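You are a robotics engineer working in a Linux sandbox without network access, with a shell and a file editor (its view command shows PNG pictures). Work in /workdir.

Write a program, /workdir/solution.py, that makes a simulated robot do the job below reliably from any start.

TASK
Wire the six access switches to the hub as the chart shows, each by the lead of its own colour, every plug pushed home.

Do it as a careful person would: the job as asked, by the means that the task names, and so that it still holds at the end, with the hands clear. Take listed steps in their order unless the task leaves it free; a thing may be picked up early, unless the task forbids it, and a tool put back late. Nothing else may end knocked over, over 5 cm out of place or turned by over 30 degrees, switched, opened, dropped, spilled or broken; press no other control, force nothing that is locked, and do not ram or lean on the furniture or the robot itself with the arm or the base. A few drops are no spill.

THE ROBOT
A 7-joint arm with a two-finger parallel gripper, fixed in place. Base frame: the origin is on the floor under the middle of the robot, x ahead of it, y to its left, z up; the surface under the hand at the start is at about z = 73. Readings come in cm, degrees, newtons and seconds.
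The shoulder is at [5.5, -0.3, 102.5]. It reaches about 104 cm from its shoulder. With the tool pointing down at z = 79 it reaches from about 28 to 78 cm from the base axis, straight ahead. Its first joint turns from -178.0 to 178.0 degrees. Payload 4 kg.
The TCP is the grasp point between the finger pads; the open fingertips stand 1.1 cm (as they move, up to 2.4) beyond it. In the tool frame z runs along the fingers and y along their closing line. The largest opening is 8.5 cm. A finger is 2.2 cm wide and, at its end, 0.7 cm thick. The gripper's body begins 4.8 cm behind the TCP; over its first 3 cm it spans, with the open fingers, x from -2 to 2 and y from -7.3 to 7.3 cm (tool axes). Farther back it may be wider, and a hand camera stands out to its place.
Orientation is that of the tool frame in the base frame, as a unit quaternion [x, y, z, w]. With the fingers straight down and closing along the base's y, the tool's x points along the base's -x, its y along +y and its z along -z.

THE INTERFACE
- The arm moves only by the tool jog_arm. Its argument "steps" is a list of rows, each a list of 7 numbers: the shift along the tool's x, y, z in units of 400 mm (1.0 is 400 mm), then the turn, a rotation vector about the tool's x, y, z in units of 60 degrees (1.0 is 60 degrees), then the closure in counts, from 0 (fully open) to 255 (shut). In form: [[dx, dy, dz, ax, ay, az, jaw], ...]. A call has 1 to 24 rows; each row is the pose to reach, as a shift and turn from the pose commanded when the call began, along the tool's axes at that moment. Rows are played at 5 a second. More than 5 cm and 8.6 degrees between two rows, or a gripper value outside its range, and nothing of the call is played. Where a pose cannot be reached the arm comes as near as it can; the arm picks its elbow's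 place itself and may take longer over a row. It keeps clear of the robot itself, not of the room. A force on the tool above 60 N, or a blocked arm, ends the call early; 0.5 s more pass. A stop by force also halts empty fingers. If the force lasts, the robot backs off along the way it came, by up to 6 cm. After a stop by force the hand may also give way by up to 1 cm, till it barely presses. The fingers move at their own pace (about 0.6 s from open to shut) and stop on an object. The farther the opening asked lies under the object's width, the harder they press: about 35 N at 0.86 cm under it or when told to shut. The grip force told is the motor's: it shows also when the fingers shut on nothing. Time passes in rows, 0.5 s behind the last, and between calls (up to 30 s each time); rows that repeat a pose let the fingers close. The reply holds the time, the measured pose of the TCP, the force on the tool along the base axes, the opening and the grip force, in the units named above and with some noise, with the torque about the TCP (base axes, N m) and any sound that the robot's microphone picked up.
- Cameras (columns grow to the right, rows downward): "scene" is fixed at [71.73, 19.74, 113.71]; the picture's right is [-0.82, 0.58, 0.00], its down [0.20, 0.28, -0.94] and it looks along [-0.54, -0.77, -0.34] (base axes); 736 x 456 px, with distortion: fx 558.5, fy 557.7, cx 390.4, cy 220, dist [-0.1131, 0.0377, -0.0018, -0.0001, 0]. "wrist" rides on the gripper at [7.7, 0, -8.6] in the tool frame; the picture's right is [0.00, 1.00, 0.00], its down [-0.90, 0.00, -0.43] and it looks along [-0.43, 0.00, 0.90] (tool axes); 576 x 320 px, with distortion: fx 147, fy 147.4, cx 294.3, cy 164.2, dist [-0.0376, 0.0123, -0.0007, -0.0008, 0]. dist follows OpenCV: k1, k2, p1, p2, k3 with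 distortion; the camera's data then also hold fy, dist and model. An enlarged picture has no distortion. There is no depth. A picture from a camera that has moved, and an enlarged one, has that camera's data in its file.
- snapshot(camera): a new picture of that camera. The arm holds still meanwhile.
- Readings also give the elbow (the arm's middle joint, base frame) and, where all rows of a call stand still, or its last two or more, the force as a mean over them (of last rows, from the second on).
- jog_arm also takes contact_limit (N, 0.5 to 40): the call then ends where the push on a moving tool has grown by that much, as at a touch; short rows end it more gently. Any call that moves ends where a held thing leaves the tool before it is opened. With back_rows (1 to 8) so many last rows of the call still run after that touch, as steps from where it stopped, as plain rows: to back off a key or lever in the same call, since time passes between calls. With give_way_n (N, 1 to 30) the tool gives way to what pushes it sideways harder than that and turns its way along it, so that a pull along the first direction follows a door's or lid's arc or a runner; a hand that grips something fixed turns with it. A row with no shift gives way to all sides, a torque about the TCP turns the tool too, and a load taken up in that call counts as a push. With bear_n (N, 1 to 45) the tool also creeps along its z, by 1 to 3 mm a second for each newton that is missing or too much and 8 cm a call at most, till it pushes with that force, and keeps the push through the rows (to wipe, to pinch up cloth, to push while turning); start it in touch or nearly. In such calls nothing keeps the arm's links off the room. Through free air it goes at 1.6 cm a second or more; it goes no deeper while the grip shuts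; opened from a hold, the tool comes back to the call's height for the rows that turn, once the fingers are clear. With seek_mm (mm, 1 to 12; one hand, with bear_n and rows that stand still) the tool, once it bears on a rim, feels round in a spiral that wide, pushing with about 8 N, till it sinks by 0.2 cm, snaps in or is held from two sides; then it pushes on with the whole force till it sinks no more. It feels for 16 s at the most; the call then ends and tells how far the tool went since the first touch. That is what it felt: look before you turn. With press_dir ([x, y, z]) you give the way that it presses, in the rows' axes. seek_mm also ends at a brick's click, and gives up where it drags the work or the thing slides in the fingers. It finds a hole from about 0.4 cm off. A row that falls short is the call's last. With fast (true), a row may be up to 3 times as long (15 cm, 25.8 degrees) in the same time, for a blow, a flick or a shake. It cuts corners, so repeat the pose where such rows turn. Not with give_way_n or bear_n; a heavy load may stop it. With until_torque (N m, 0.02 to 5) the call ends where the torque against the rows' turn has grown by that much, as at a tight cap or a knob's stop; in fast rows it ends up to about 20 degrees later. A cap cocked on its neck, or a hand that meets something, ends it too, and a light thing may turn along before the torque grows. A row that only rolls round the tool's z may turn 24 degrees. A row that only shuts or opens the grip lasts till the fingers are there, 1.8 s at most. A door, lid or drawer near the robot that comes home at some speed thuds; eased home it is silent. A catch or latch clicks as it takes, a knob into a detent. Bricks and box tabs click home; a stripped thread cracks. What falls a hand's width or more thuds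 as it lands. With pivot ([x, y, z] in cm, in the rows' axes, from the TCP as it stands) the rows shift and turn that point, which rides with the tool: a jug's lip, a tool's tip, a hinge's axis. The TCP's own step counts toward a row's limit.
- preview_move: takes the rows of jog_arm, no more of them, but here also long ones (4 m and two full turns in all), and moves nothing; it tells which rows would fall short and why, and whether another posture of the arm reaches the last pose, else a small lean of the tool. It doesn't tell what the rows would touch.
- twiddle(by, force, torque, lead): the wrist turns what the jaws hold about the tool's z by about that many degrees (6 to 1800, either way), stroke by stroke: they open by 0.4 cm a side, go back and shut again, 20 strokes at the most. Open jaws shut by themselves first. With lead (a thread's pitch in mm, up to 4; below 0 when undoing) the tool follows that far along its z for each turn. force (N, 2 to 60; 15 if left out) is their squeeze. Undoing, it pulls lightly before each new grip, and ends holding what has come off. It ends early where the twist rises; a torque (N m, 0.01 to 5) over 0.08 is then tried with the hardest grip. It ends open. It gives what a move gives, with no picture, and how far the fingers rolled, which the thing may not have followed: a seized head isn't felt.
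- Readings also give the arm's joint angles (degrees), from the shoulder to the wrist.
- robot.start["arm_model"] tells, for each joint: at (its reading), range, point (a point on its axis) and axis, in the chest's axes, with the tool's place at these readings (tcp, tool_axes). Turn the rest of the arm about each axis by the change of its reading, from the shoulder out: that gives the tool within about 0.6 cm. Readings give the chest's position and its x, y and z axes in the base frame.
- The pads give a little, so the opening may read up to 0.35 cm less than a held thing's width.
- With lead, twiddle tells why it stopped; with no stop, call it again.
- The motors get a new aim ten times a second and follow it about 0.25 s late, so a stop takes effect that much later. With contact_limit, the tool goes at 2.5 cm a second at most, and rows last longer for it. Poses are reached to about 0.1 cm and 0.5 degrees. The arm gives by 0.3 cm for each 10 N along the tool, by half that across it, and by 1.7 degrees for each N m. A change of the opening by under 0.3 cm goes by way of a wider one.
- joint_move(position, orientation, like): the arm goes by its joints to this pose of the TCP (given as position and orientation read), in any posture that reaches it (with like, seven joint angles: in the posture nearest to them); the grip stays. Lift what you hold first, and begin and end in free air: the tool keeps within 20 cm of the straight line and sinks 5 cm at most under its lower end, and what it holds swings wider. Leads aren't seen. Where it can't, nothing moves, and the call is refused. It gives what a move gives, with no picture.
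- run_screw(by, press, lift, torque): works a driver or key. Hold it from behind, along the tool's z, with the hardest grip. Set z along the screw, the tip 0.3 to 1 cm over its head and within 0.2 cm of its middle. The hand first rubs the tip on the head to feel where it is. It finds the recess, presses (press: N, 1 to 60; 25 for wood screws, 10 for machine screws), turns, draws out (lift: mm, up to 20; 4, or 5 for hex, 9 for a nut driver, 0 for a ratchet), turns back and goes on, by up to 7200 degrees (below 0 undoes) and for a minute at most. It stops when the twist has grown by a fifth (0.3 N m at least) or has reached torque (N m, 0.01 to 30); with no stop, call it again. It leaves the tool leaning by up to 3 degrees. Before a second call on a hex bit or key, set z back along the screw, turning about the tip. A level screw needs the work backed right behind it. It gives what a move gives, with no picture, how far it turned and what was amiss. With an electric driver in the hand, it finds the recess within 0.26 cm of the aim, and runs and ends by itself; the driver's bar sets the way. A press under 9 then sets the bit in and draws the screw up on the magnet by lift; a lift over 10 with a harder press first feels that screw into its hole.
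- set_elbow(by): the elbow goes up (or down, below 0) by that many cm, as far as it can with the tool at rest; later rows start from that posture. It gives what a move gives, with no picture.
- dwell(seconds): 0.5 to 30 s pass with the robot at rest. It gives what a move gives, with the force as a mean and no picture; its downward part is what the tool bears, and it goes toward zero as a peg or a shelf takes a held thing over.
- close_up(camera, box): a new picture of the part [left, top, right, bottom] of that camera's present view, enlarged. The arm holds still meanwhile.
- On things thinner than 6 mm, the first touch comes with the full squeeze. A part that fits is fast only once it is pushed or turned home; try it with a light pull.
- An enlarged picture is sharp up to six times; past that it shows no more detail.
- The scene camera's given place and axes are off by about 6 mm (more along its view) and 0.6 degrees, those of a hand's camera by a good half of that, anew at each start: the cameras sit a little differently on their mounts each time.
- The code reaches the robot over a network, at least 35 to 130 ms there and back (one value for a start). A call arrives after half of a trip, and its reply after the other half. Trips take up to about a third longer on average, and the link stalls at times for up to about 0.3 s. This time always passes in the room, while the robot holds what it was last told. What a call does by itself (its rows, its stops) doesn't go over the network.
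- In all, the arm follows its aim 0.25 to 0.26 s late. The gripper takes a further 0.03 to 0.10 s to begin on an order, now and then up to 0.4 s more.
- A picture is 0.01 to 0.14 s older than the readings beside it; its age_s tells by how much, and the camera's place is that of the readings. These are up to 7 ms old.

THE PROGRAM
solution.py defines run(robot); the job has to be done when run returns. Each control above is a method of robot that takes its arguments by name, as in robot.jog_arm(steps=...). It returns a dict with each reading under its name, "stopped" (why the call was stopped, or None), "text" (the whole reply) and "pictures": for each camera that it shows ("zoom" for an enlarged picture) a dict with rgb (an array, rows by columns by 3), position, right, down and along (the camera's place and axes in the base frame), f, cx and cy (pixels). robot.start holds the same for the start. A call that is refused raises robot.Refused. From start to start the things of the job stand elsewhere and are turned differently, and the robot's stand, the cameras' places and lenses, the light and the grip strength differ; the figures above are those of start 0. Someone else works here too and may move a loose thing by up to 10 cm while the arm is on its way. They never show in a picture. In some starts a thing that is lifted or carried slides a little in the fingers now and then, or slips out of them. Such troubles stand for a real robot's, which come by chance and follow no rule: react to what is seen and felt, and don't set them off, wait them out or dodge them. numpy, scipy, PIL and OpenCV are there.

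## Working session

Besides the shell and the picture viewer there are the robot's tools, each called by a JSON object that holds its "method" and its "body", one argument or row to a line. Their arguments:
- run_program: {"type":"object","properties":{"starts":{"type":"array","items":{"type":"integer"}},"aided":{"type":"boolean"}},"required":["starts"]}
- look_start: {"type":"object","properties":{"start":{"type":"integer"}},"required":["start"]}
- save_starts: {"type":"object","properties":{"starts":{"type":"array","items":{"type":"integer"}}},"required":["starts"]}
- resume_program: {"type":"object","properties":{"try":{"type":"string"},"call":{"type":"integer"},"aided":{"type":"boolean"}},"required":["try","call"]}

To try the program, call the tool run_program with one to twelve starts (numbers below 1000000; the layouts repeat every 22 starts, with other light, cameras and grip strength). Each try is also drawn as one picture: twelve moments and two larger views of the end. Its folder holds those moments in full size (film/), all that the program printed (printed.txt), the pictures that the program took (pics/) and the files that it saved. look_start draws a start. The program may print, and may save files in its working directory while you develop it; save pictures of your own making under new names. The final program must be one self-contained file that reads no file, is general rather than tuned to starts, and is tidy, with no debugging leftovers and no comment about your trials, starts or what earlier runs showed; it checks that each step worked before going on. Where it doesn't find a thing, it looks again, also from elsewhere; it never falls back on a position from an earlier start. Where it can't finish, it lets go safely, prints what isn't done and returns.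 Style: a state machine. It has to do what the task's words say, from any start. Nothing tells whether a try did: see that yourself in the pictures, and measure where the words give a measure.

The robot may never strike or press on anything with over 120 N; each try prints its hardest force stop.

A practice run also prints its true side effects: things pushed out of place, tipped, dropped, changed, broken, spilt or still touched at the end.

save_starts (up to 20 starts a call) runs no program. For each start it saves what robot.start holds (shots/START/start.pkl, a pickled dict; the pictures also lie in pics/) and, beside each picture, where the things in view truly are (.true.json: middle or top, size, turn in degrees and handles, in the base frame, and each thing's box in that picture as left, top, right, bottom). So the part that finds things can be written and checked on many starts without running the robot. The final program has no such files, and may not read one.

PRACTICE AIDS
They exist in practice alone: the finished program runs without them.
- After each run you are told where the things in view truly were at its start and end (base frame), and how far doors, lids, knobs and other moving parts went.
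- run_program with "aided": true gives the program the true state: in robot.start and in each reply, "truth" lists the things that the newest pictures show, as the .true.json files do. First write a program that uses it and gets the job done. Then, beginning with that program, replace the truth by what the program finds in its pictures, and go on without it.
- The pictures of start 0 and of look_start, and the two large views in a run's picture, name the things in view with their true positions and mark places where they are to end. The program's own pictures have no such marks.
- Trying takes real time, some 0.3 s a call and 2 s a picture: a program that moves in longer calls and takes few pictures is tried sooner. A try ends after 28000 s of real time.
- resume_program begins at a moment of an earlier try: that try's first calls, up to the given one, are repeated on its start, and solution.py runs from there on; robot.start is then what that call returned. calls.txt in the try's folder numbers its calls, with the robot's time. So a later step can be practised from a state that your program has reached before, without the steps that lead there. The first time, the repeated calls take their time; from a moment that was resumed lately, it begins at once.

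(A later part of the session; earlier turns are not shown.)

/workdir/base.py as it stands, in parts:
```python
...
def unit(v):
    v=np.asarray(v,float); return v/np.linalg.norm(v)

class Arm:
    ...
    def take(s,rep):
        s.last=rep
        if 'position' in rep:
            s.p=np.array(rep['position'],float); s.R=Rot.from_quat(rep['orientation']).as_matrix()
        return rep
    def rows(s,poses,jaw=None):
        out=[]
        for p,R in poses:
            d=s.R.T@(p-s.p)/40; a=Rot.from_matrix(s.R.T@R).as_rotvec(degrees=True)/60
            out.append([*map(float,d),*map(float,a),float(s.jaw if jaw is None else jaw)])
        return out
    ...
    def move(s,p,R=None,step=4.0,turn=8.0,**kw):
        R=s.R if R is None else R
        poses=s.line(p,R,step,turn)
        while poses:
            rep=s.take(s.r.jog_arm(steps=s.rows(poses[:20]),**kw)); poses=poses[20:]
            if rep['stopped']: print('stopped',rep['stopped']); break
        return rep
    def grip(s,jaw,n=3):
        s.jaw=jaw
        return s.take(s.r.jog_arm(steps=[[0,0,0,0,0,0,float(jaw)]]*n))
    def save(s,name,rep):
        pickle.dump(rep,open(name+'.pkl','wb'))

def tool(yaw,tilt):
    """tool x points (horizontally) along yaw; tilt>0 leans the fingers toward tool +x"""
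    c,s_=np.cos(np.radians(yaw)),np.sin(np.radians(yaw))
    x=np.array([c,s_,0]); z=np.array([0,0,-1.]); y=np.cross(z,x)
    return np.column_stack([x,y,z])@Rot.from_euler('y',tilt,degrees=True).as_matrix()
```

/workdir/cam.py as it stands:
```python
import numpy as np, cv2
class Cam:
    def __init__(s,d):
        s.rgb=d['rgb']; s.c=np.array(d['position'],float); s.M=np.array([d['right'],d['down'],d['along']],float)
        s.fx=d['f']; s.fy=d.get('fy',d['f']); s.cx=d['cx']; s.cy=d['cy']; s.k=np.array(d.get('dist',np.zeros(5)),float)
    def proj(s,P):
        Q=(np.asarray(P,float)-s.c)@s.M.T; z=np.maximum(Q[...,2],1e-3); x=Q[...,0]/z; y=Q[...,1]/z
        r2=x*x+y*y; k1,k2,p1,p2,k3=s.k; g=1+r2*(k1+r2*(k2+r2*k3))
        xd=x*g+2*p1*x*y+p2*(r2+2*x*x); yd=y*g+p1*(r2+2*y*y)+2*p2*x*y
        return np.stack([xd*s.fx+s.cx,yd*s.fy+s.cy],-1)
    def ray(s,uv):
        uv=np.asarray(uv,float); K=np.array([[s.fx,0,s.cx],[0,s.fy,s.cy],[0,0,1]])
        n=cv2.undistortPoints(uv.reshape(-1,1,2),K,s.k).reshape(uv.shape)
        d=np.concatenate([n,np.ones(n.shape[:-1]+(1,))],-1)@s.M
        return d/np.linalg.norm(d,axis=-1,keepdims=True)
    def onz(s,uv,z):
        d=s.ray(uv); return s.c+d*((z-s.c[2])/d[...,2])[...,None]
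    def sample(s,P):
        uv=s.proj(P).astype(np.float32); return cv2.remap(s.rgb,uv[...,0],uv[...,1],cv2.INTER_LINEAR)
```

View /workdir/v/a.png

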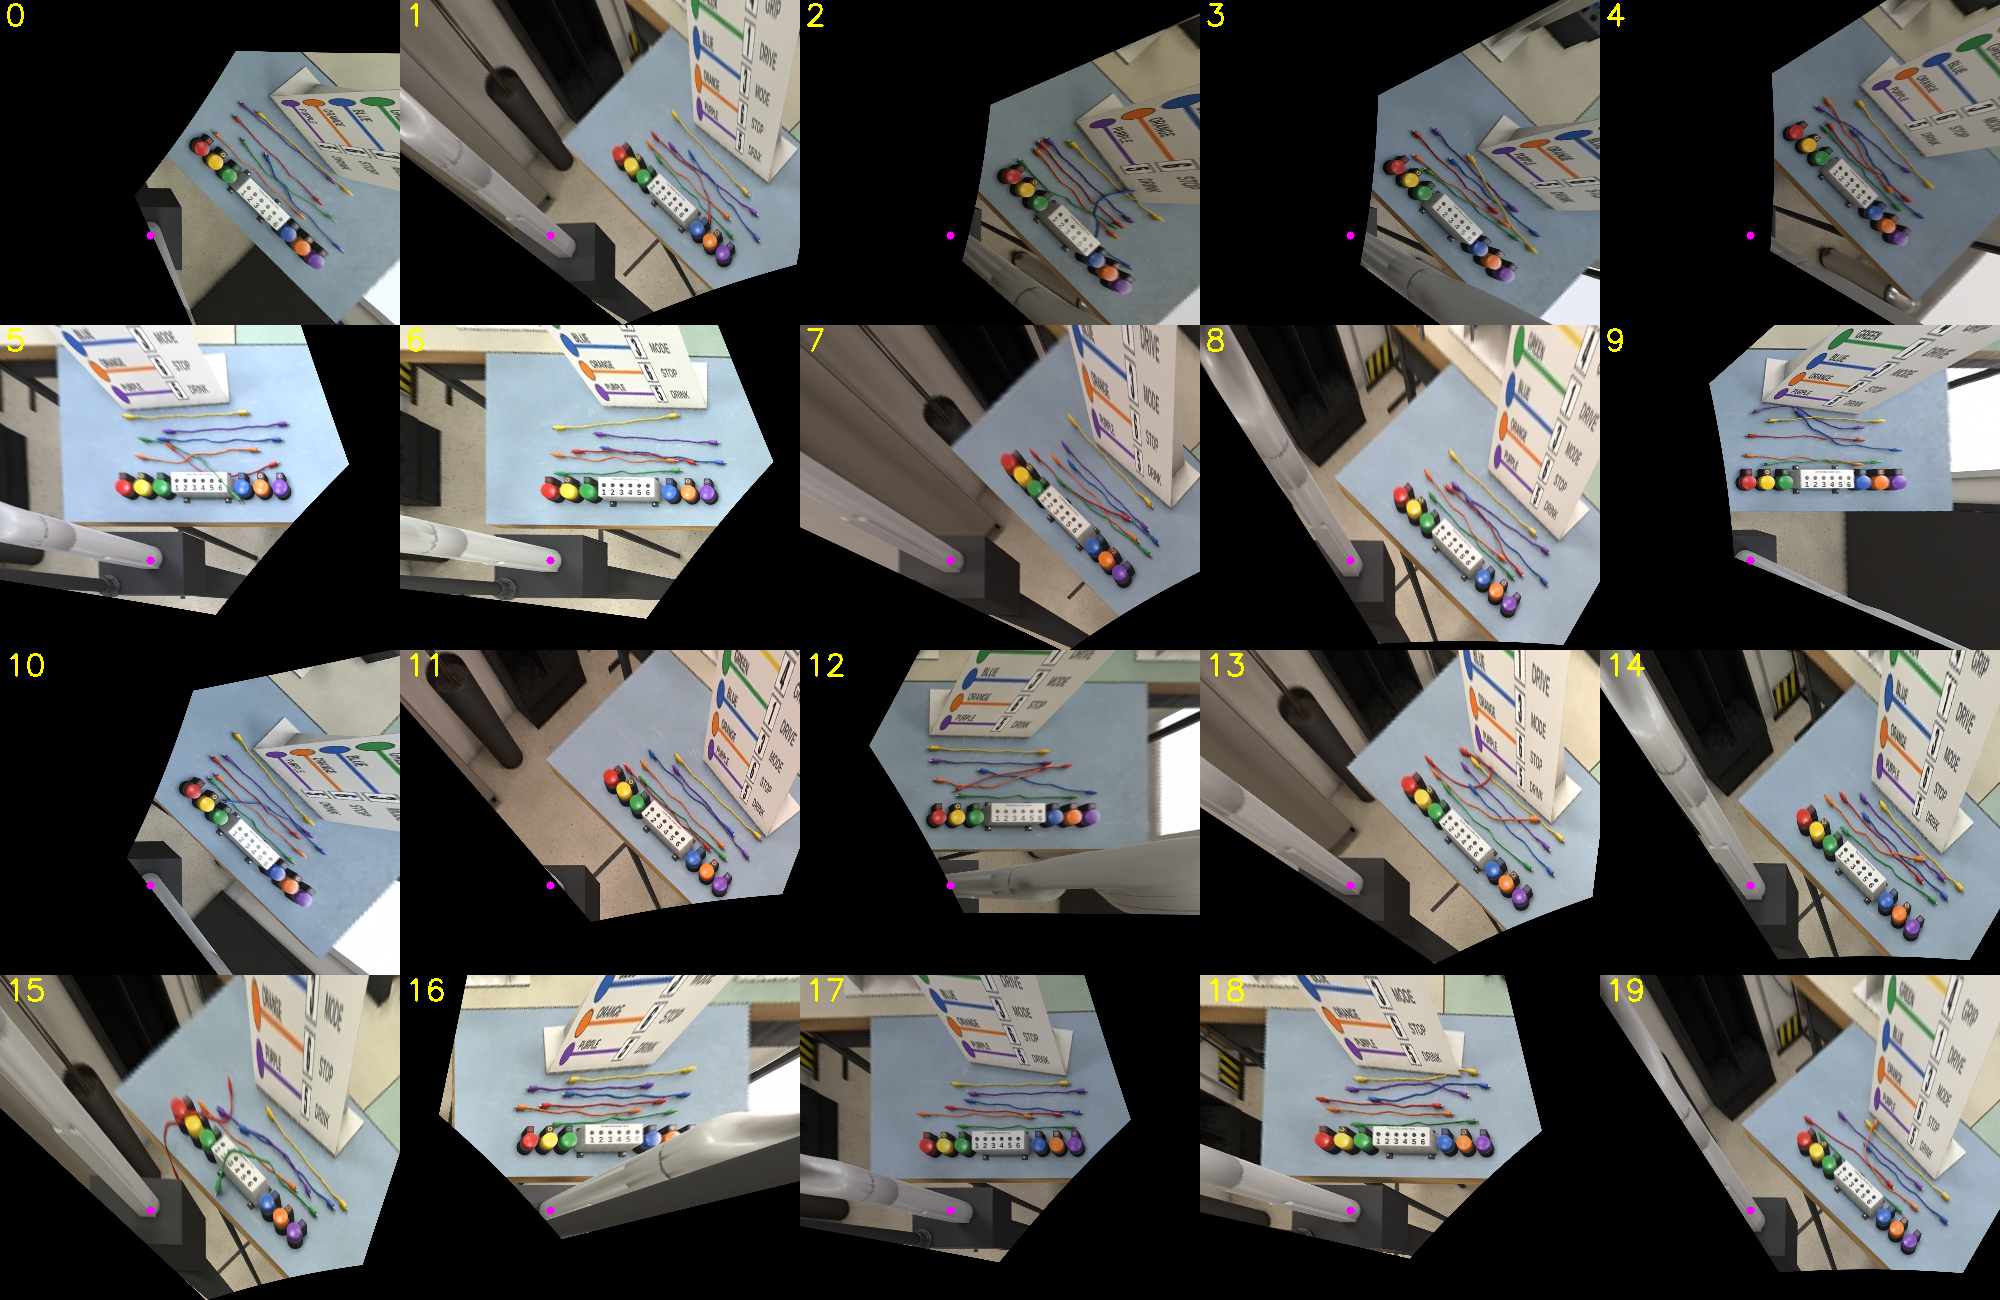

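```bash
cd /workdir; cat base.py > solution.py; cat >> solution.py <<'EOF'

def box_for(rep_cam,P,zoom,W=576,H=320):
    c=np.array(rep_cam['position']); M=np.array([rep_cam['right'],rep_cam['down'],rep_cam['along']])
    q=M@(np.array(P)-c); u=q[0]/q[2]*rep_cam['f']+rep_cam['cx']; v=q[1]/q[2]*rep_cam['f']+rep_cam['cy']
    w,h=W/zoom/2,H/zoom/2
    u=np.clip(u,w,W-w); v=np.clip(v,h,H-h)
    return [int(u-w),int(v-h),int(u+w),int(v+h)]

def run(robot):
    a=Arm(robot)
    hub=np.array([21.5,-42.5,75.5]); U=unit([-1,-1,0]); V=unit([1,-1,0])
    k=0
    for yaw,tilt,d in [(90,25,22),(45,25,22),(0,25,22),(-45,25,22),(-90,25,22),(-135,25,22),(-135,-10,25),(-45,-10,25),(45,-10,25),(45,45,22)]:
        R=tool(yaw,tilt)
        look=R@unit([-0.43+0.9*0.3,0,0.9+0.43*0.3])
        p=hub-look*d-R@np.array([7.7,0,-8.6])
        a.move(a.p+[0,0,1])
        rep=a.move(p,R); print(yaw,tilt,p,rep['position'],rep['joint angles'])
        robot.dwell(seconds=0.5)
        s=robot.snapshot(camera='wrist'); a.save(f'w{k}',s)
        z=robot.close_up(camera='wrist',box=box_for(s['pictures']['wrist'],hub,2.5)); a.save(f'z{k}',z)
        k+=1
    sc=robot.start['pictures']['scene']
    for yaw,jaw in ((-35,0),(55,0),(55,222)):
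        a.move([28,-45,90],tool(yaw,0)); rep=a.grip(jaw); a.save(f'r{k}',rep)
        z=robot.close_up(camera='scene',box=box_for(sc,[28,-45,99],2.2,736,456)); a.save(f'z{k}',z); k+=1
EOF
```

```text
(no output)
```

{"method": "run_program", "body": {
  "starts": [0],
  "aided": true
}}

```text
start 0: the program ran to its end; ended at 54 s after 60 calls; force stops 0; side effects: none; picture: runs/005_start0/film.png
truly, at the start (base frame, cm): red lead middle [34.8, -52.7, 73.3]; red plug middle [51.7, -36.5, 73.5], turned 94.0 degrees; red plug middle [18.0, -68.9, 73.5], turned 115.0 degrees; yellow lead middle [37.9, -63.2, 73.3]; yellow plug middle [53.5, -45.8, 73.5], turned -42.0 degrees; yellow plug middle [22.1, -80.4, 73.5], turned 135.0 degrees; green lead middle [25.3, -55.2, 73.3]; green plug middle [42.0, -39.2, 73.5], turned -53.0 degrees; green plug middle [11.2, -73.7, 73.5], turned 102.0 degrees; blue lead middle [16.4, -61.4, 73.4]; blue plug middle [35.7, -48.6, 73.5], turned -66.0 degrees; blue plug middle [-1.0, -76.9, 73.5], turned 133.0 degrees; orange lead middle [28.6, -44.9, 73.3]; orange plug middle [45.0, -28.3, 73.5], turned 58.0 degrees; orange plug middle [12.3, -61.7, 73.5], turned 126.0 degrees; purple lead middle [41.9, -56.9, 73.3]
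truly, at the end (base frame, cm): red lead middle [34.8, -52.7, 73.3]; red plug middle [51.7, -36.5, 73.5], turned 94.0 degrees; red plug middle [18.0, -68.9, 73.5], turned 115.0 degrees; yellow lead middle [37.9, -63.2, 73.3]; yellow plug middle [53.5, -45.8, 73.5], turned -42.0 degrees; yellow plug middle [22.1, -80.4, 73.5], turned 135.0 degrees; green lead middle [25.3, -55.2, 73.3]; green plug middle [42.0, -39.2, 73.5], turned -53.0 degrees; green plug middle [11.2, -73.7, 73.5], turned 102.0 degrees; blue lead middle [16.4, -61.4, 73.4]; blue plug middle [35.7, -48.6, 73.5], turned -66.0 degrees; blue plug middle [-1.0, -76.9, 73.5], turned 133.0 degrees; orange lead middle [28.6, -44.9, 73.3]; orange plug middle [45.0, -28.3, 73.5], turned 58.0 degrees; orange plug middle [12.3, -61.7, 73.5], turned 126.0 degrees; purple lead middle [41.9, -56.9, 73.3]
90 25 [ 21.5        -51.96777416  85.58213992] [21.53, -52.07, 85.47] [-61.9, 65.6, 46.7, 47.0, -40.3, 104.8, -175.4]
45 25 [ 14.80527269 -49.19472731  85.58213992] [17.54, -50.25, 85.92] [-56.6, 74.3, 85.1, 63.9, -71.9, 117.2, -175.5]
0 25 [ 12.03222584 -42.5         85.58213992] [17.4, -50.07, 86.88] [-56.7, 73.3, 85.1, 64.1, -71.1, 117.6, -175.1]
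-45 25 [ 14.80527269 -35.80527269  85.58213992] [17.35, -49.9, 87.92] [-56.7, 71.7, 84.1, 64.0, -69.5, 117.5, -175.4]
-90 25 [ 21.5        -33.03222584  85.58213992] [17.23, -49.79, 88.92] [-56.8, 70.7, 84.2, 64.1, -68.9, 118.0, -175.1]
-135 25 [ 28.19472731 -35.80527269  85.58213992] [28.26, -35.84, 85.57] [0.4, 45.7, 64.1, 112.3, -23.5, 41.6, -64.7]
-135 -10 [ 22.20992025 -41.79007975  92.02860043] [22.24, -42.0, 92.1] [-45.3, 35.2, 47.5, 93.4, -34.3, 72.5, -32.4]
-45 -10 [ 20.79007975 -41.79007975  92.02860043] [20.8, -41.73, 92.02] [-49.9, 33.4, 29.0, 89.2, -11.3, 70.3, 35.9]
45 -10 [ 20.79007975 -43.20992025  92.02860043] [20.7, -43.23, 92.01] [-59.2, 25.0, 8.1, 100.3, 7.6, 51.5, 107.4]
45 45 [ 12.77070141 -51.22929859  81.73594301] [12.77, -51.13, 81.67] [-100.3, 68.7, -8.2, 48.6, -19.6, 98.5, 143.2]
```

```bash
cd /workdir; python3 -c "
import cv2,numpy as np,pickle
d='runs/005_start0/'
L=lambda k:pickle.load(open(d+f'z{k}.pkl','rb'))['pictures']['zoom']['rgb']
m=np.vstack([np.hstack([L(0),L(5),L(6)]),np.hstack([L(7),L(8),L(9)])])
a=np.hstack([L(k)[:,80:656] for k in (10,11,12)]); print(a.shape)
cv2.imwrite('v/a.png',np.vstack([m,a])[:,:,::-1])
"
```

```text
(454, 1728, 3)
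```

View /workdir/v/a.png

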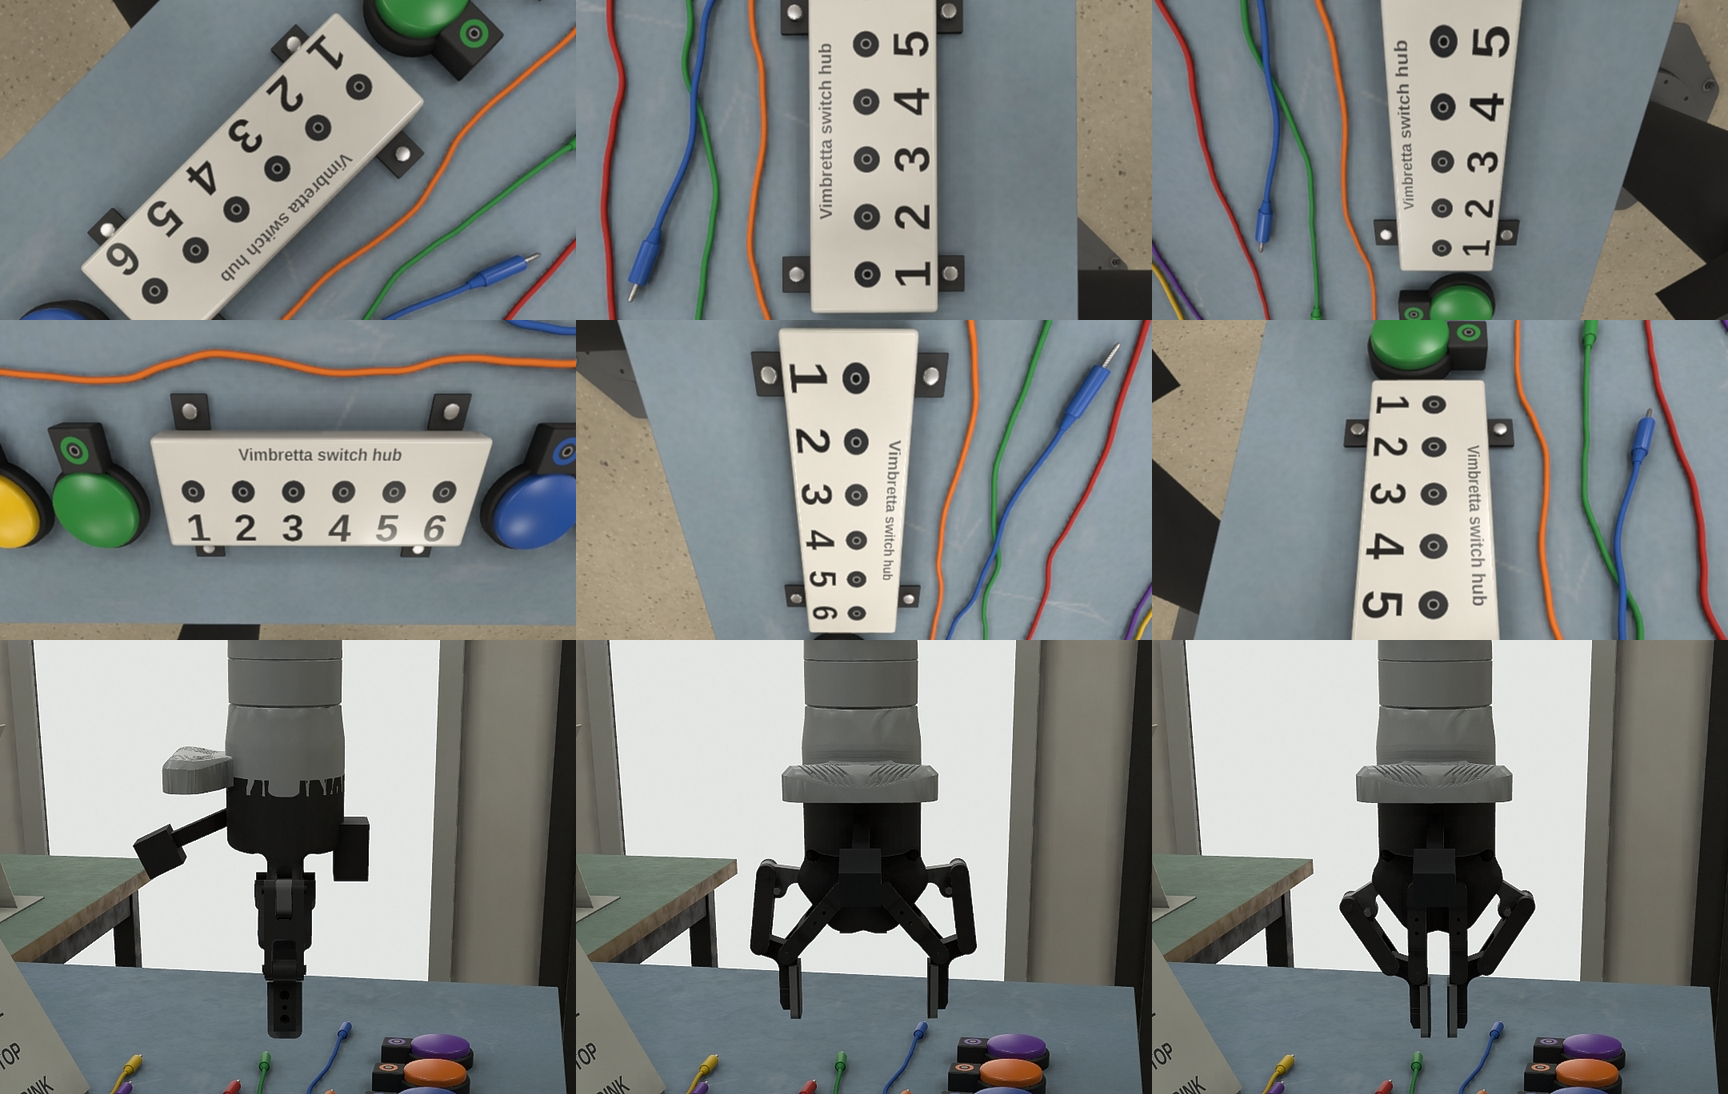

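```bash
cd /workdir; cat > t1.py <<'EOF'
import cv2,numpy as np,pickle
from cam import *
from scipy.optimize import least_squares
from scipy.spatial.transform import Rotation as Rot
from scipy.ndimage import map_coordinates
np.set_printoptions(precision=3,suppress=True)
d='runs/005_start0/'
hub=np.array([21.5,-42.5,75.5]); U=np.array([-1,-1,0])/2**.5; V=np.array([1,-1,0])/2**.5
obs=[];cams=[];ims=[]
for k in [0,1,5,6,7,8,9]:
    c=Cam(pickle.load(open(d+f'z{k}.pkl','rb'))['pictures']['zoom']); cams.append(c)
    a,b=np.meshgrid(np.arange(-17,17,.04),np.arange(7,-5,-.04))
    G=hub+a[...,None]*U+b[...,None]*V
    im=c.sample(G); g=im.astype(np.float32).mean(2)
    yy,xx=np.mgrid[-25:26,-25:26]; r=np.hypot(xx,yy)*.04
    T=np.clip((r-.62)/.04,-1,1).astype(np.float32)
    m=cv2.matchTemplate(g,T,cv2.TM_CCOEFF_NORMED)
    im=im.copy()
    for _ in range(6):
        j,i=np.unravel_index(m.argmax(),m.shape)
        if m[j,i]<.8:break
        m[max(j-20,0):j+20,max(i-20,0):i+20]=0
        ctr=np.array([i+25.,j+25.])
        for it in range(2):
            th=np.linspace(0,2*np.pi,48,endpoint=False); e=np.stack([np.cos(th),np.sin(th)],1); rr=np.arange(11,22,.25)
            pr=map_coordinates(g,[ctr[1]+e[:,1,None]*rr,ctr[0]+e[:,0,None]*rr],order=1)
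            gr=np.maximum(np.diff(pr,axis=1),0)**2; re=(gr*(rr[1:]-.125)).sum(1)/gr.sum(1)
            s=np.linalg.lstsq(np.c_[e,np.ones(48)],re,rcond=None)[0]; ctr+=s[:2]
        u,v=-17+ctr[0]*.04,7-ctr[1]*.04
        P=hub+u*U+v*V; obs.append((len(cams)-1,u,c.proj(P),s[2]*.04,v)); cv2.circle(im,(int(ctr[0]),int(ctr[1])),2,(255,0,0))
    ims.append(im)
cv2.imwrite('v/a.png',np.hstack([np.vstack(ims[:3]),np.vstack(ims[4:])])[:,:,::-1])
print([(o[0],round(o[1],2),round(o[4],2),round(o[3],3)) for o in obs][:14])
u0=np.array([o[1] for o in obs]); idx=np.round((u0-u0.min()-.3)/2.8).astype(int); print(idx)
def res(x,free=True):
    out=[]
    for (ci,u,uv,_,_),i in zip(obs,idx):
        c=cams[ci]; M=Rot.from_rotvec(x[3:6]).as_matrix()@c.M; cc=c.c+c.M.T@x[:3]
        q=M@(x[7+3*i:10+3*i]-cc); out.append(q[:2]/q[2]*c.fx*(1+x[6])+[c.cx,c.cy]-uv)
    return np.r_[np.ravel(out),x[:3]*.3,x[3:6]*20,x[6]*10]
x0=np.r_[np.zeros(7),np.ravel([hub+(i-2.5)*2.8*U for i in range(6)])]
r=least_squares(res,x0); x=r.x; print(x[:3],np.degrees(x[3:6]),x[6]); P=x[7:].reshape(6,3); print(P,np.linalg.norm(np.diff(P,axis=0),axis=1)); print(np.std(r.fun[:-7]),np.abs(r.fun).max())
print(np.sqrt(np.diag(np.linalg.inv(r.jac.T@r.jac)))[:10]*np.std(r.fun))
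pickle.dump(x,open('cal0.pkl','wb'))
EOF
python3 t1.py
```

```text
/workdir/t1.py:27: RuntimeWarning: invalid value encountered in divide
  gr=np.maximum(np.diff(pr,axis=1),0)**2; re=(gr*(rr[1:]-.125)).sum(1)/gr.sum(1)
Traceback (most recent call last):
  File "/workdir/t1.py", line 30, in <module>
    P=hub+u*U+v*V; obs.append((len(cams)-1,u,c.proj(P),s[2]*.04,v)); cv2.circle(im,(int(ctr[0]),int(ctr[1])),2,(255,0,0))
                                                                                    ~~~^^^^^^^^
ValueError: cannot convert float NaN to integer
```

View /workdir/v/a.png

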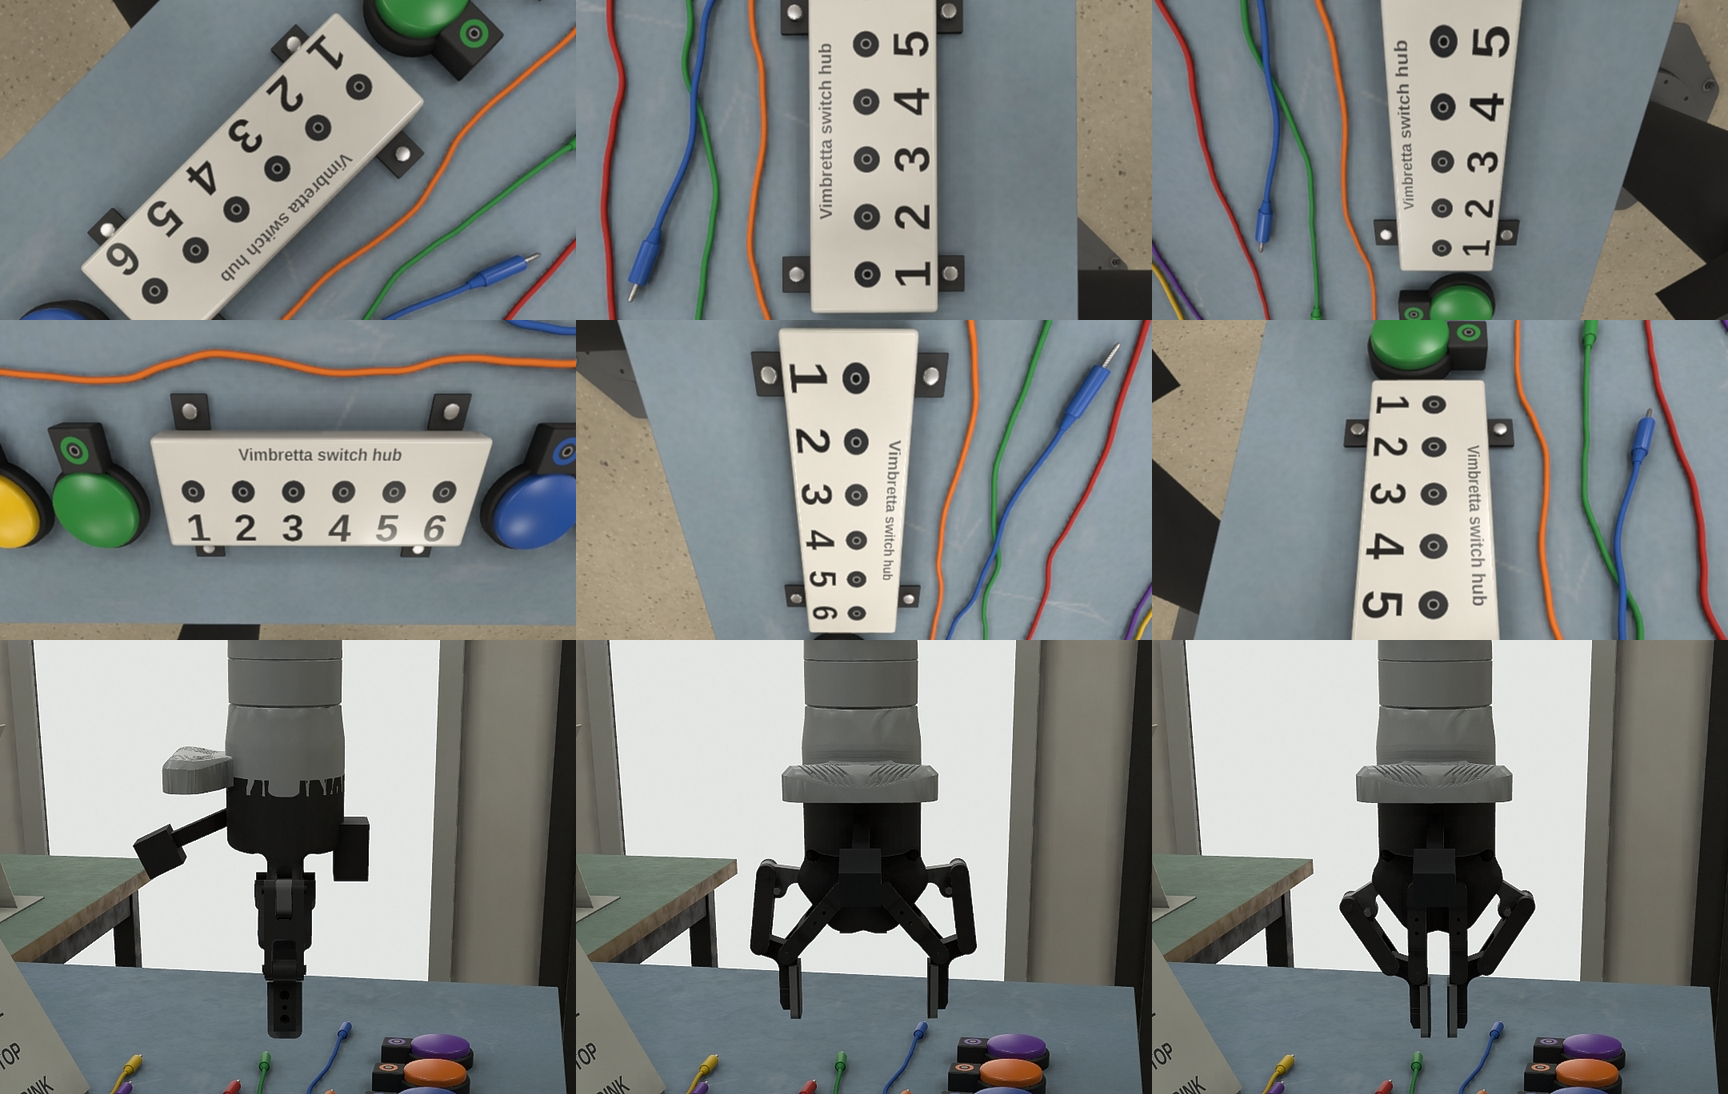

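```bash
cd /workdir; sed -i 's|/gr.sum(1)|/(gr.sum(1)+1e-9)|; s|            s=np.linalg.lstsq(np.c_\[e,np.ones(48)\],re,rcond=None)\[0\]; ctr+=s\[:2\]|            s=np.linalg.lstsq(np.c_[e,np.ones(48)],re,rcond=None)[0]; ctr+=s[:2]\n        if np.std(re-np.c_[e,np.ones(48)]@s)>.5: continue|' t1.py; python3 t1.py
```

```text
[(1, np.float64(-10.84), np.float64(-2.56), np.float64(0.0)), (1, np.float64(-10.84), np.float64(-3.4), np.float64(0.0))]
[0 0]
[ 0.  0. -0.] [-0.  0. -0.] -1.9521256367549288e-17
[[ 69.379  42.721 -36.066]
 [ 24.47  -39.53   75.5  ]
 [ 22.49  -41.51   75.5  ]
 [ 20.51  -43.49   75.5  ]
 [ 18.53  -45.47   75.5  ]
 [ 16.55  -47.45   75.5  ]] [145.701   2.8     2.8     2.8     2.8  ]
5.022090296259397 6.722383466896474Traceback (most recent call last):
  File "/workdir/t1.py", line 44, in <module>
    print(np.sqrt(np.diag(np.linalg.inv(r.jac.T@r.jac)))[:10]*np.std(r.fun))
                          ~~~~~~~~~~~~~^^^^^^^^^^^^^^^
    ainv = _umath_linalg.inv(a, signature=signature)
    raise LinAlgError("Singular matrix")
numpy.linalg.LinAlgError: Singular matrix
```

```bash
cd /workdir; sed -i 's|if m\[j,i\]<.8:break|if m[j,i]<.7:break|; s|>.5: continue|>1.0: print("rej",k,np.std(re-np.c_[e,np.ones(48)]@s),s); continue|; s|m=cv2.matchTemplate(g,T,cv2.TM_CCOEFF_NORMED)|m=cv2.matchTemplate(g,T,cv2.TM_CCOEFF_NORMED); m[cv2.erode(g,np.ones((51,51)))[25:-25,25:-25]<1]=0; print(k,m.max())|' t1.py; python3 t1.py 2>&1 | head -50
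```

```text
0 0.73860157
1 0.7415497
5 0.741094
6 0.7566711
7 0.74205744
8 0.76607543
9 0.76809263
[(0, np.float64(-6.02), np.float64(-0.26), np.float64(0.761)), (0, np.float64(-2.66), np.float64(-0.26), np.float64(0.762)), (0, np.float64(0.71), np.float64(-0.27), np.float64(0.762)), (0, np.float64(7.47), np.float64(-0.29), np.float64(0.765)), (0, np.float64(10.86), np.float64(-0.3), np.float64(0.766)), (0, np.float64(4.09), np.float64(-0.28), np.float64(0.764)), (1, np.float64(-6.04), np.float64(-0.43), np.float64(0.762)), (1, np.float64(-2.68), np.float64(-0.44), np.float64(0.762)), (1, np.float64(0.7), np.float64(-0.44), np.float64(0.763)), (1, np.float64(4.07), np.float64(-0.45), np.float64(0.764)), (1, np.float64(7.45), np.float64(-0.46), np.float64(0.765)), (2, np.float64(7.04), np.float64(-0.15), np.float64(0.76)), (2, np.float64(3.68), np.float64(-0.14), np.float64(0.764)), (2, np.float64(0.31), np.float64(-0.13), np.float64(0.764))]
[0 1 2 5 6 4 0 1 2 4 5 5 4 2 1 0 0 1 2 4 5 5 6 4 2 1 0 6 5 4 3 1 0 0 1 2 4
 5]
Traceback (most recent call last):
  File "/workdir/t1.py", line 43, in <module>
    r=least_squares(res,x0); x=r.x; print(x[:3],np.degrees(x[3:6]),x[6]); P=x[7:].reshape(6,3); print(P,np.linalg.norm(np.diff(P,axis=0),axis=1)); print(np.std(r.fun[:-7]),np.abs(r.fun).max())
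  File "/workdir/t1.py", line 40, in res
    q=M@(x[7+3*i:10+3*i]-cc); out.append(q[:2]/q[2]*c.fx*(1+x[6])+[c.cx,c.cy]-uv)
         ~~~~~~~~~~~~~~~^~~
ValueError: operands could not be broadcast together with shapes (0,) (3,) 
```

View /workdir/v/a.png

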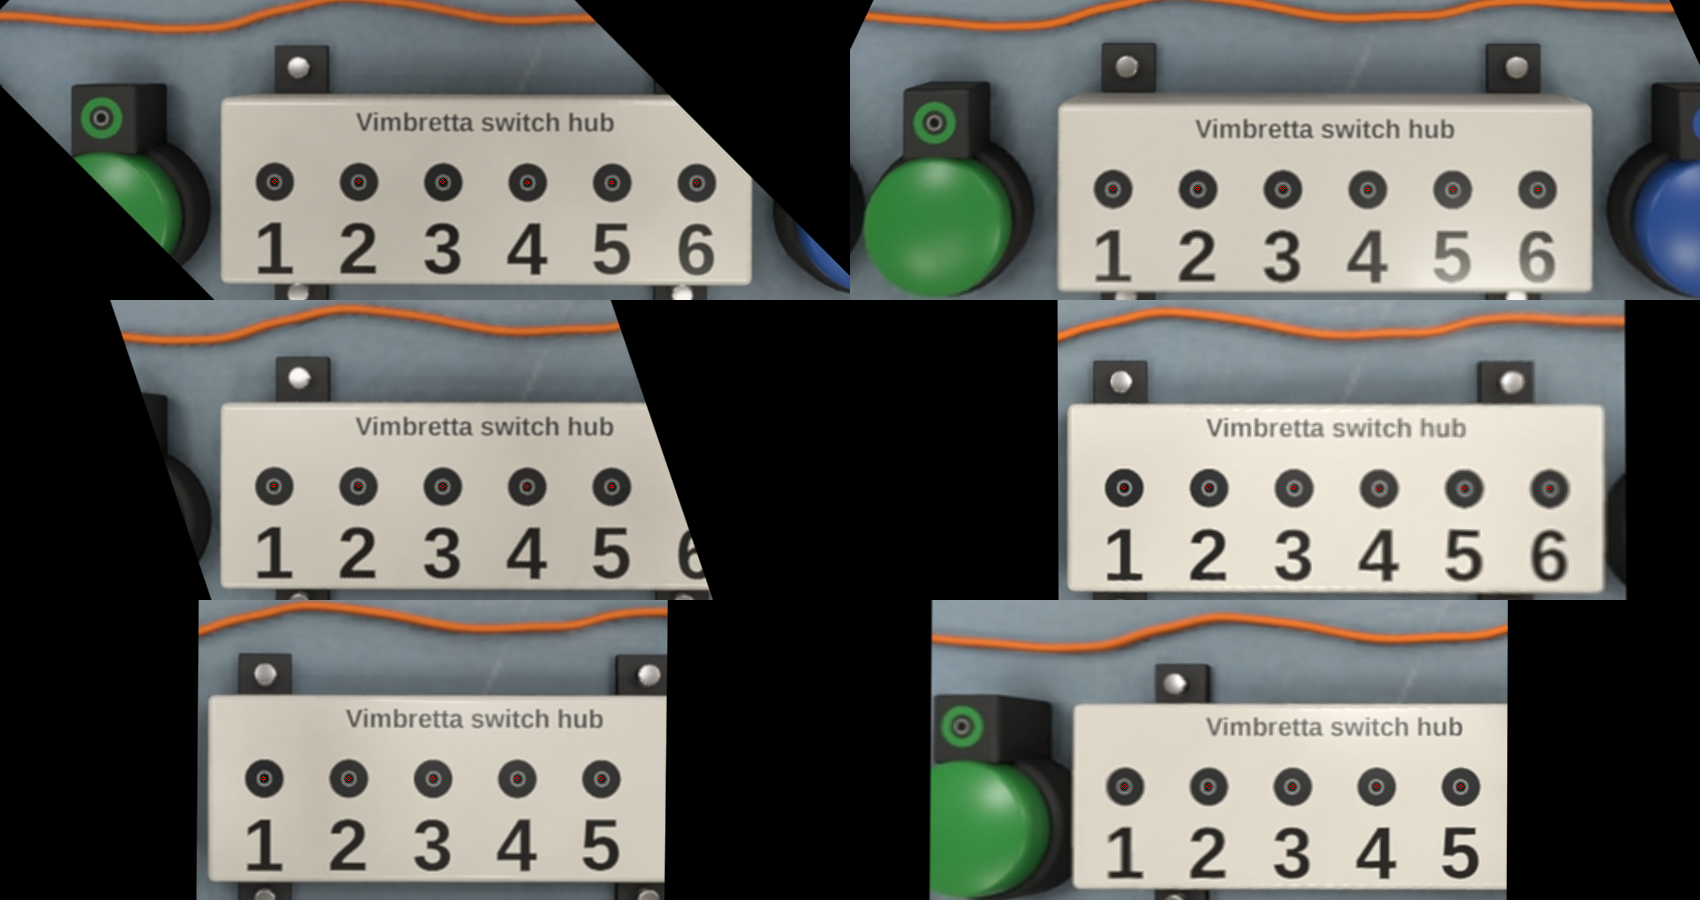

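```bash
cd /workdir; sed -i 's|/2.8).astype|/3.35).astype|; s|(i-2.5)\*2.8|(i-1.8)*3.3|' t1.py; python3 t1.py 2>&1 | tail -11
```

```text
[0 1 2 4 5 3 0 1 2 3 4 4 3 2 1 0 0 1 2 3 4 4 5 3 2 1 0 5 4 3 2 1 0 0 1 2 3
 4]
[ 0.063  0.072 -0.791] [-0.091 -0.411  0.417] -0.0025716438439421234
[[ 25.83  -37.666  75.594]
 [ 23.378 -40.151  75.583]
 [ 20.923 -42.636  75.575]
 [ 18.467 -45.123  75.572]
 [ 16.009 -47.609  75.564]
 [ 13.566 -50.096  75.576]] [3.491 3.494 3.496 3.496 3.486]
0.22837216762953114 0.6526084901835247
[0.024 0.042 0.176 0.002 0.002 0.004 0.005 0.031 0.03  0.015]
```

```bash
cd /workdir; cat >> base.py <<'EOF'

def yaw_tilt(R):
    y=R[:,1]; yaw=np.degrees(np.arctan2(y[0],-y[1]))
    h=np.array([np.cos(np.radians(yaw)),np.sin(np.radians(yaw)),0])
    return yaw,np.degrees(np.arctan2(R[:,2]@h,-R[2,2]))
def wrap(a): return (a+180)%360-180
def azim(p): return np.degrees(np.arctan2(p[1],p[0]-6))
def go(a,p,yaw,tilt,step=3.0,turn=7.0,**kw):
    p=np.asarray(p,float)
    y0,t0=yaw_tilt(a.R); j7=a.last['joint angles'][6]
    y0=azim(a.p)+j7+wrap(y0-azim(a.p)-j7); y1=azim(p)+wrap(yaw-azim(p))
    n=max(1,int(np.ceil(max(np.linalg.norm(p-a.p)/step,np.hypot(y1-y0,tilt-t0)/turn))))
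    poses=[(a.p+(p-a.p)*k/n,tool(y0+(y1-y0)*k/n,t0+(tilt-t0)*k/n)) for k in range(1,n+1)]
    while poses:
        rep=a.take(a.r.jog_arm(steps=a.rows(poses[:18]),**kw)); poses=poses[18:]
        if rep['stopped']: print('stopped',rep['stopped']); break
    return rep
def show(tag,rep):
    print(tag,rep.get('clock'),rep.get('position'),np.round(yaw_tilt(Rot.from_quat(rep['orientation']).as_matrix()),1),'F',rep['contact_force'],'T',rep['torque'],'w',rep['grip_width'],rep['grasp_force'],rep['joint angles'],rep['stopped'],[l for l in rep['text'].split('\n') if l.split(':')[0] not in ('clock','position','orientation','contact_force','torque','grip_width','grasp_force','joint angles','elbow','chest position','chest axes',"joints allow a turn about the tool's z of")])
def box_for(rep_cam,P,zoom,W=576,H=320):
    c=np.array(rep_cam['position']); M=np.array([rep_cam['right'],rep_cam['down'],rep_cam['along']])
    q=M@(np.array(P)-c); u=q[0]/q[2]*rep_cam['f']+rep_cam['cx']; v=q[1]/q[2]*rep_cam['f']+rep_cam['cy']
    w,h=W/zoom/2,H/zoom/2
    u=np.clip(u,w,W-w); v=np.clip(v,h,H-h)
    return [int(u-w),int(v-h),int(u+w),int(v+h)]
EOF
cat base.py > solution.py; cat >> solution.py <<'EOF'

def run(robot):
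    a=Arm(robot); sc=robot.start['pictures']['scene']; N=[0]
    def pics(tag,P,zs=5):
        z=robot.close_up(camera='wrist',box=[222,160,366,240]); a.save(f'{tag}_w',z)
        z=robot.close_up(camera='scene',box=box_for(sc,P,zs,736,456)); a.save(f'{tag}_s',z)
    al=40; A=np.array([-1.1,0,2.4])
    c=np.array([51.7,-36.5,73.55]); d=unit([1.7,1.6,0]); yaw=azim([6+d[0],d[1]])
    R=tool(yaw,90-al)
    corner=c+d*(2.55-1.4-1.85); corner[2]=73.05
    p=corner-R@A
    a.jaw=180
    show('hover',go(a,p+[0,0,8],yaw,90-al))
    show('hover',go(a,p+[0,0,1.5],yaw,90-al)); pics('pre',c)
    t=time.time(); show('touch',go(a,p+[0,0,-.5],yaw,90-al,step=0.3,contact_limit=3)); print(p,time.time()-t)
    show('dwell',a.take(robot.dwell(seconds=.5)))
    show('up',a.move(a.p+[0,0,.05])); pics('down',c)
    show('grip',a.grip(255)); pics('grip',c)
    show('lift',a.move(a.p+[0,0,8])); pics('lift',a.p)
    S=np.array([23.378,-40.151,75.59]); yi=-45
    R=tool(yi,-al)
    tip=A+np.array([np.sin(np.radians(al)),0,np.cos(np.radians(al))])*(1.85+1.4)+0.55*np.array([np.cos(np.radians(al)),0,-np.sin(np.radians(al))])
    p=S-R@tip
    t=time.time(); show('over',go(a,p+[0,0,7],yi,-al)); print(time.time()-t); pics('over',a.p,2)
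    show('near',go(a,p+[0,0,.5],yi,-al)); show('near',go(a,p+[0,0,.5],yi,-al)); pics('near',S)
EOF
```

```text
(no output)
```

{"method": "run_program", "body": {
  "starts": [0],
  "aided": true
}}

```text
start 0: the program ran to its end; ended at 23 s after 24 calls; force stops 0; side effects: sw red lead a is still touched; picture: runs/006_start0/film.png
truly, at the start (base frame, cm): red lead middle [34.8, -52.7, 73.3]; red plug middle [51.7, -36.5, 73.5], turned 94.0 degrees; red plug middle [18.0, -68.9, 73.5], turned 115.0 degrees; yellow lead middle [37.9, -63.2, 73.3]; yellow plug middle [53.5, -45.8, 73.5], turned -42.0 degrees; yellow plug middle [22.1, -80.4, 73.5], turned 135.0 degrees; green lead middle [25.3, -55.2, 73.3]; green plug middle [42.0, -39.2, 73.5], turned -53.0 degrees; green plug middle [11.2, -73.7, 73.5], turned 102.0 degrees; blue lead middle [16.4, -61.4, 73.4]; blue plug middle [35.7, -48.6, 73.5], turned -66.0 degrees; blue plug middle [-1.0, -76.9, 73.5], turned 133.0 degrees; orange lead middle [28.6, -44.9, 73.3]; orange plug middle [45.0, -28.3, 73.5], turned 58.0 degrees; orange plug middle [12.3, -61.7, 73.5], turned 126.0 degrees; purple lead middle [41.9, -56.9, 73.3]
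truly, at the end (base frame, cm): red lead middle [16.7, -50.8, 79.1]; red plug middle [23.4, -40.1, 78.9], turned 133.0 degrees; red plug middle [18.1, -70.7, 73.6], turned -1.0 degrees; yellow lead middle [37.9, -63.2, 73.3]; yellow plug middle [53.5, -45.8, 73.5], turned -42.0 degrees; yellow plug middle [22.1, -80.4, 73.5], turned 135.0 degrees; green lead middle [25.2, -55.2, 73.3]; green plug middle [42.0, -39.2, 73.6], turned -49.0 degrees; blue lead middle [16.4, -61.4, 73.4]; blue plug middle [35.7, -48.6, 73.5], turned -66.0 degrees; blue plug middle [-1.0, -76.9, 73.5], turned 133.0 degrees; orange lead middle [28.6, -44.9, 73.3]; orange plug middle [45.0, -28.3, 73.5], turned 58.0 degrees; purple lead middle [41.9, -56.9, 73.3]; purple plug middle [57.1, -39.2, 73.5], turned -40.0 degrees; purple plug middle [26.3, -74.3, 73.5], turned 136.0 degrees
hover 7.8 [50.32, -37.76, 83.36] [43.4 50.4] F [-1.1, 0.4, 0.2] T [-0.01, -0.04, 0.0] w 2.47 0.1 [-91.1, 90.2, -89.1, 68.5, 41.9, 71.2, 74.8] None []
hover 8.9 [50.27, -37.83, 76.88] [43.4 49.8] F [1.1, 0.1, 0.1] T [0.03, -0.01, -0.02] w 2.47 0.2 [-90.9, 95.7, -86.8, 67.8, 45.4, 68.6, 78.0] None []
stopped stopped in row 7: the force on the tool changed by as much as was asked; the commanded pose now lies on the row's line, as far along as the tool got
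touch 11.2 [50.37, -37.6, 75.37] [43.4 49.8] F [1.0, 0.2, 0.3] T [0.0, 0.01, 0.0] w 2.47 0.0 [-90.8, 96.7, -85.9, 67.9, 45.8, 67.5, 78.8] stopped in row 7: the force on the tool changed by as much as was asked; the commanded pose now lies on the row's line, as far along as the tool got ["stopped in row 7: the force on the tool changed by as much as was asked; the commanded pose now lies on the row's line, as far along as the tool got"]
[ 50.36634519 -37.75520453  75.43533915] 1.0781283378601074
dwell 12.2 [50.38, -37.61, 75.37] [43.4 49.7] F [0.4, 0.0, -0.2] T [-0.02, 0.06, -0.01] w 2.47 0.1 [-90.8, 96.7, -85.9, 67.9, 45.8, 67.5, 78.7] None ['mean force: [-0.01, 0.25, 0.52]']
up 13.0 [50.38, -37.61, 75.37] [43.4 49.7] F [-0.2, -0.3, 0.2] T [0.02, 0.01, 0.02] w 2.47 0.0 [-90.8, 96.7, -85.9, 67.9, 45.8, 67.5, 78.7] None []
grip 14.5 [50.39, -37.6, 75.4] [43.4 50.1] F [0.8, -0.4, -0.6] T [0.0, 0.03, 0.03] w 1.09 34.8 [-90.8, 96.9, -86.0, 67.7, 45.7, 67.6, 79.0] None ['mean force: [0.42, -0.03, 0.21]']
lift 15.6 [50.44, -37.74, 83.47] [43.4 50.1] F [-0.2, -0.2, -0.3] T [0.0, 0.0, 0.0] w 1.09 35.0 [-90.9, 89.9, -89.0, 68.5, 41.9, 71.2, 74.5] None []
over 20.6 [24.75, -41.43, 87.03] [-45.  -39.8] F [1.5, 1.0, 0.6] T [0.01, 0.0, 0.0] w 1.09 34.8 [-74.7, 65.2, -41.7, 55.5, 35.8, 111.0, -5.8] None []
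7.787835597991943
near 21.9 [24.75, -41.55, 80.47] [-44.9 -40. ] F [0.6, 0.3, -0.3] T [0.04, 0.04, -0.01] w 1.09 34.6 [-74.7, 70.7, -40.9, 56.6, 38.1, 105.3, -6.9] None []
near 22.6 [24.63, -41.49, 80.57] [-45.5 -40. ] F [-0.4, -0.2, -0.3] T [0.03, -0.02, -0.01] w 1.09 34.9 [-75.1, 70.6, -41.1, 56.8, 37.6, 105.3, -6.9] None []
```

```bash
cd /workdir; cat > mont.py <<'EOF'
import cv2,numpy as np,pickle,sys
d=sys.argv[1]+'/'; cols=int(sys.argv[2]); ims=[]
for n in sys.argv[3:]:
    if n.endswith('.png'): im=cv2.imread(d+n)
    else:
        P=pickle.load(open(d+n+'.pkl','rb'))['pictures']; im=list(P.values())[0]['rgb'][:,:,::-1]
    im=cv2.resize(im,(int(im.shape[1]*320/im.shape[0]),320),interpolation=cv2.INTER_AREA)[:,:576]; o=np.zeros((320,576,3),np.uint8); o[:,:im.shape[1]]=im
    cv2.putText(o,n,(4,14),0,.5,(0,255,255),1); ims.append(o)
while len(ims)%cols: ims.append(ims[0]*0)
cv2.imwrite('v/a.png',np.vstack([np.hstack(ims[i:i+cols]) for i in range(0,len(ims),cols)]))
EOF
python3 mont.py runs/006_start0 3 pre_w down_w grip_w pre_s down_s grip_s lift_w over_w near_w lift_s over_s near_s
```

```text
(no output)
```

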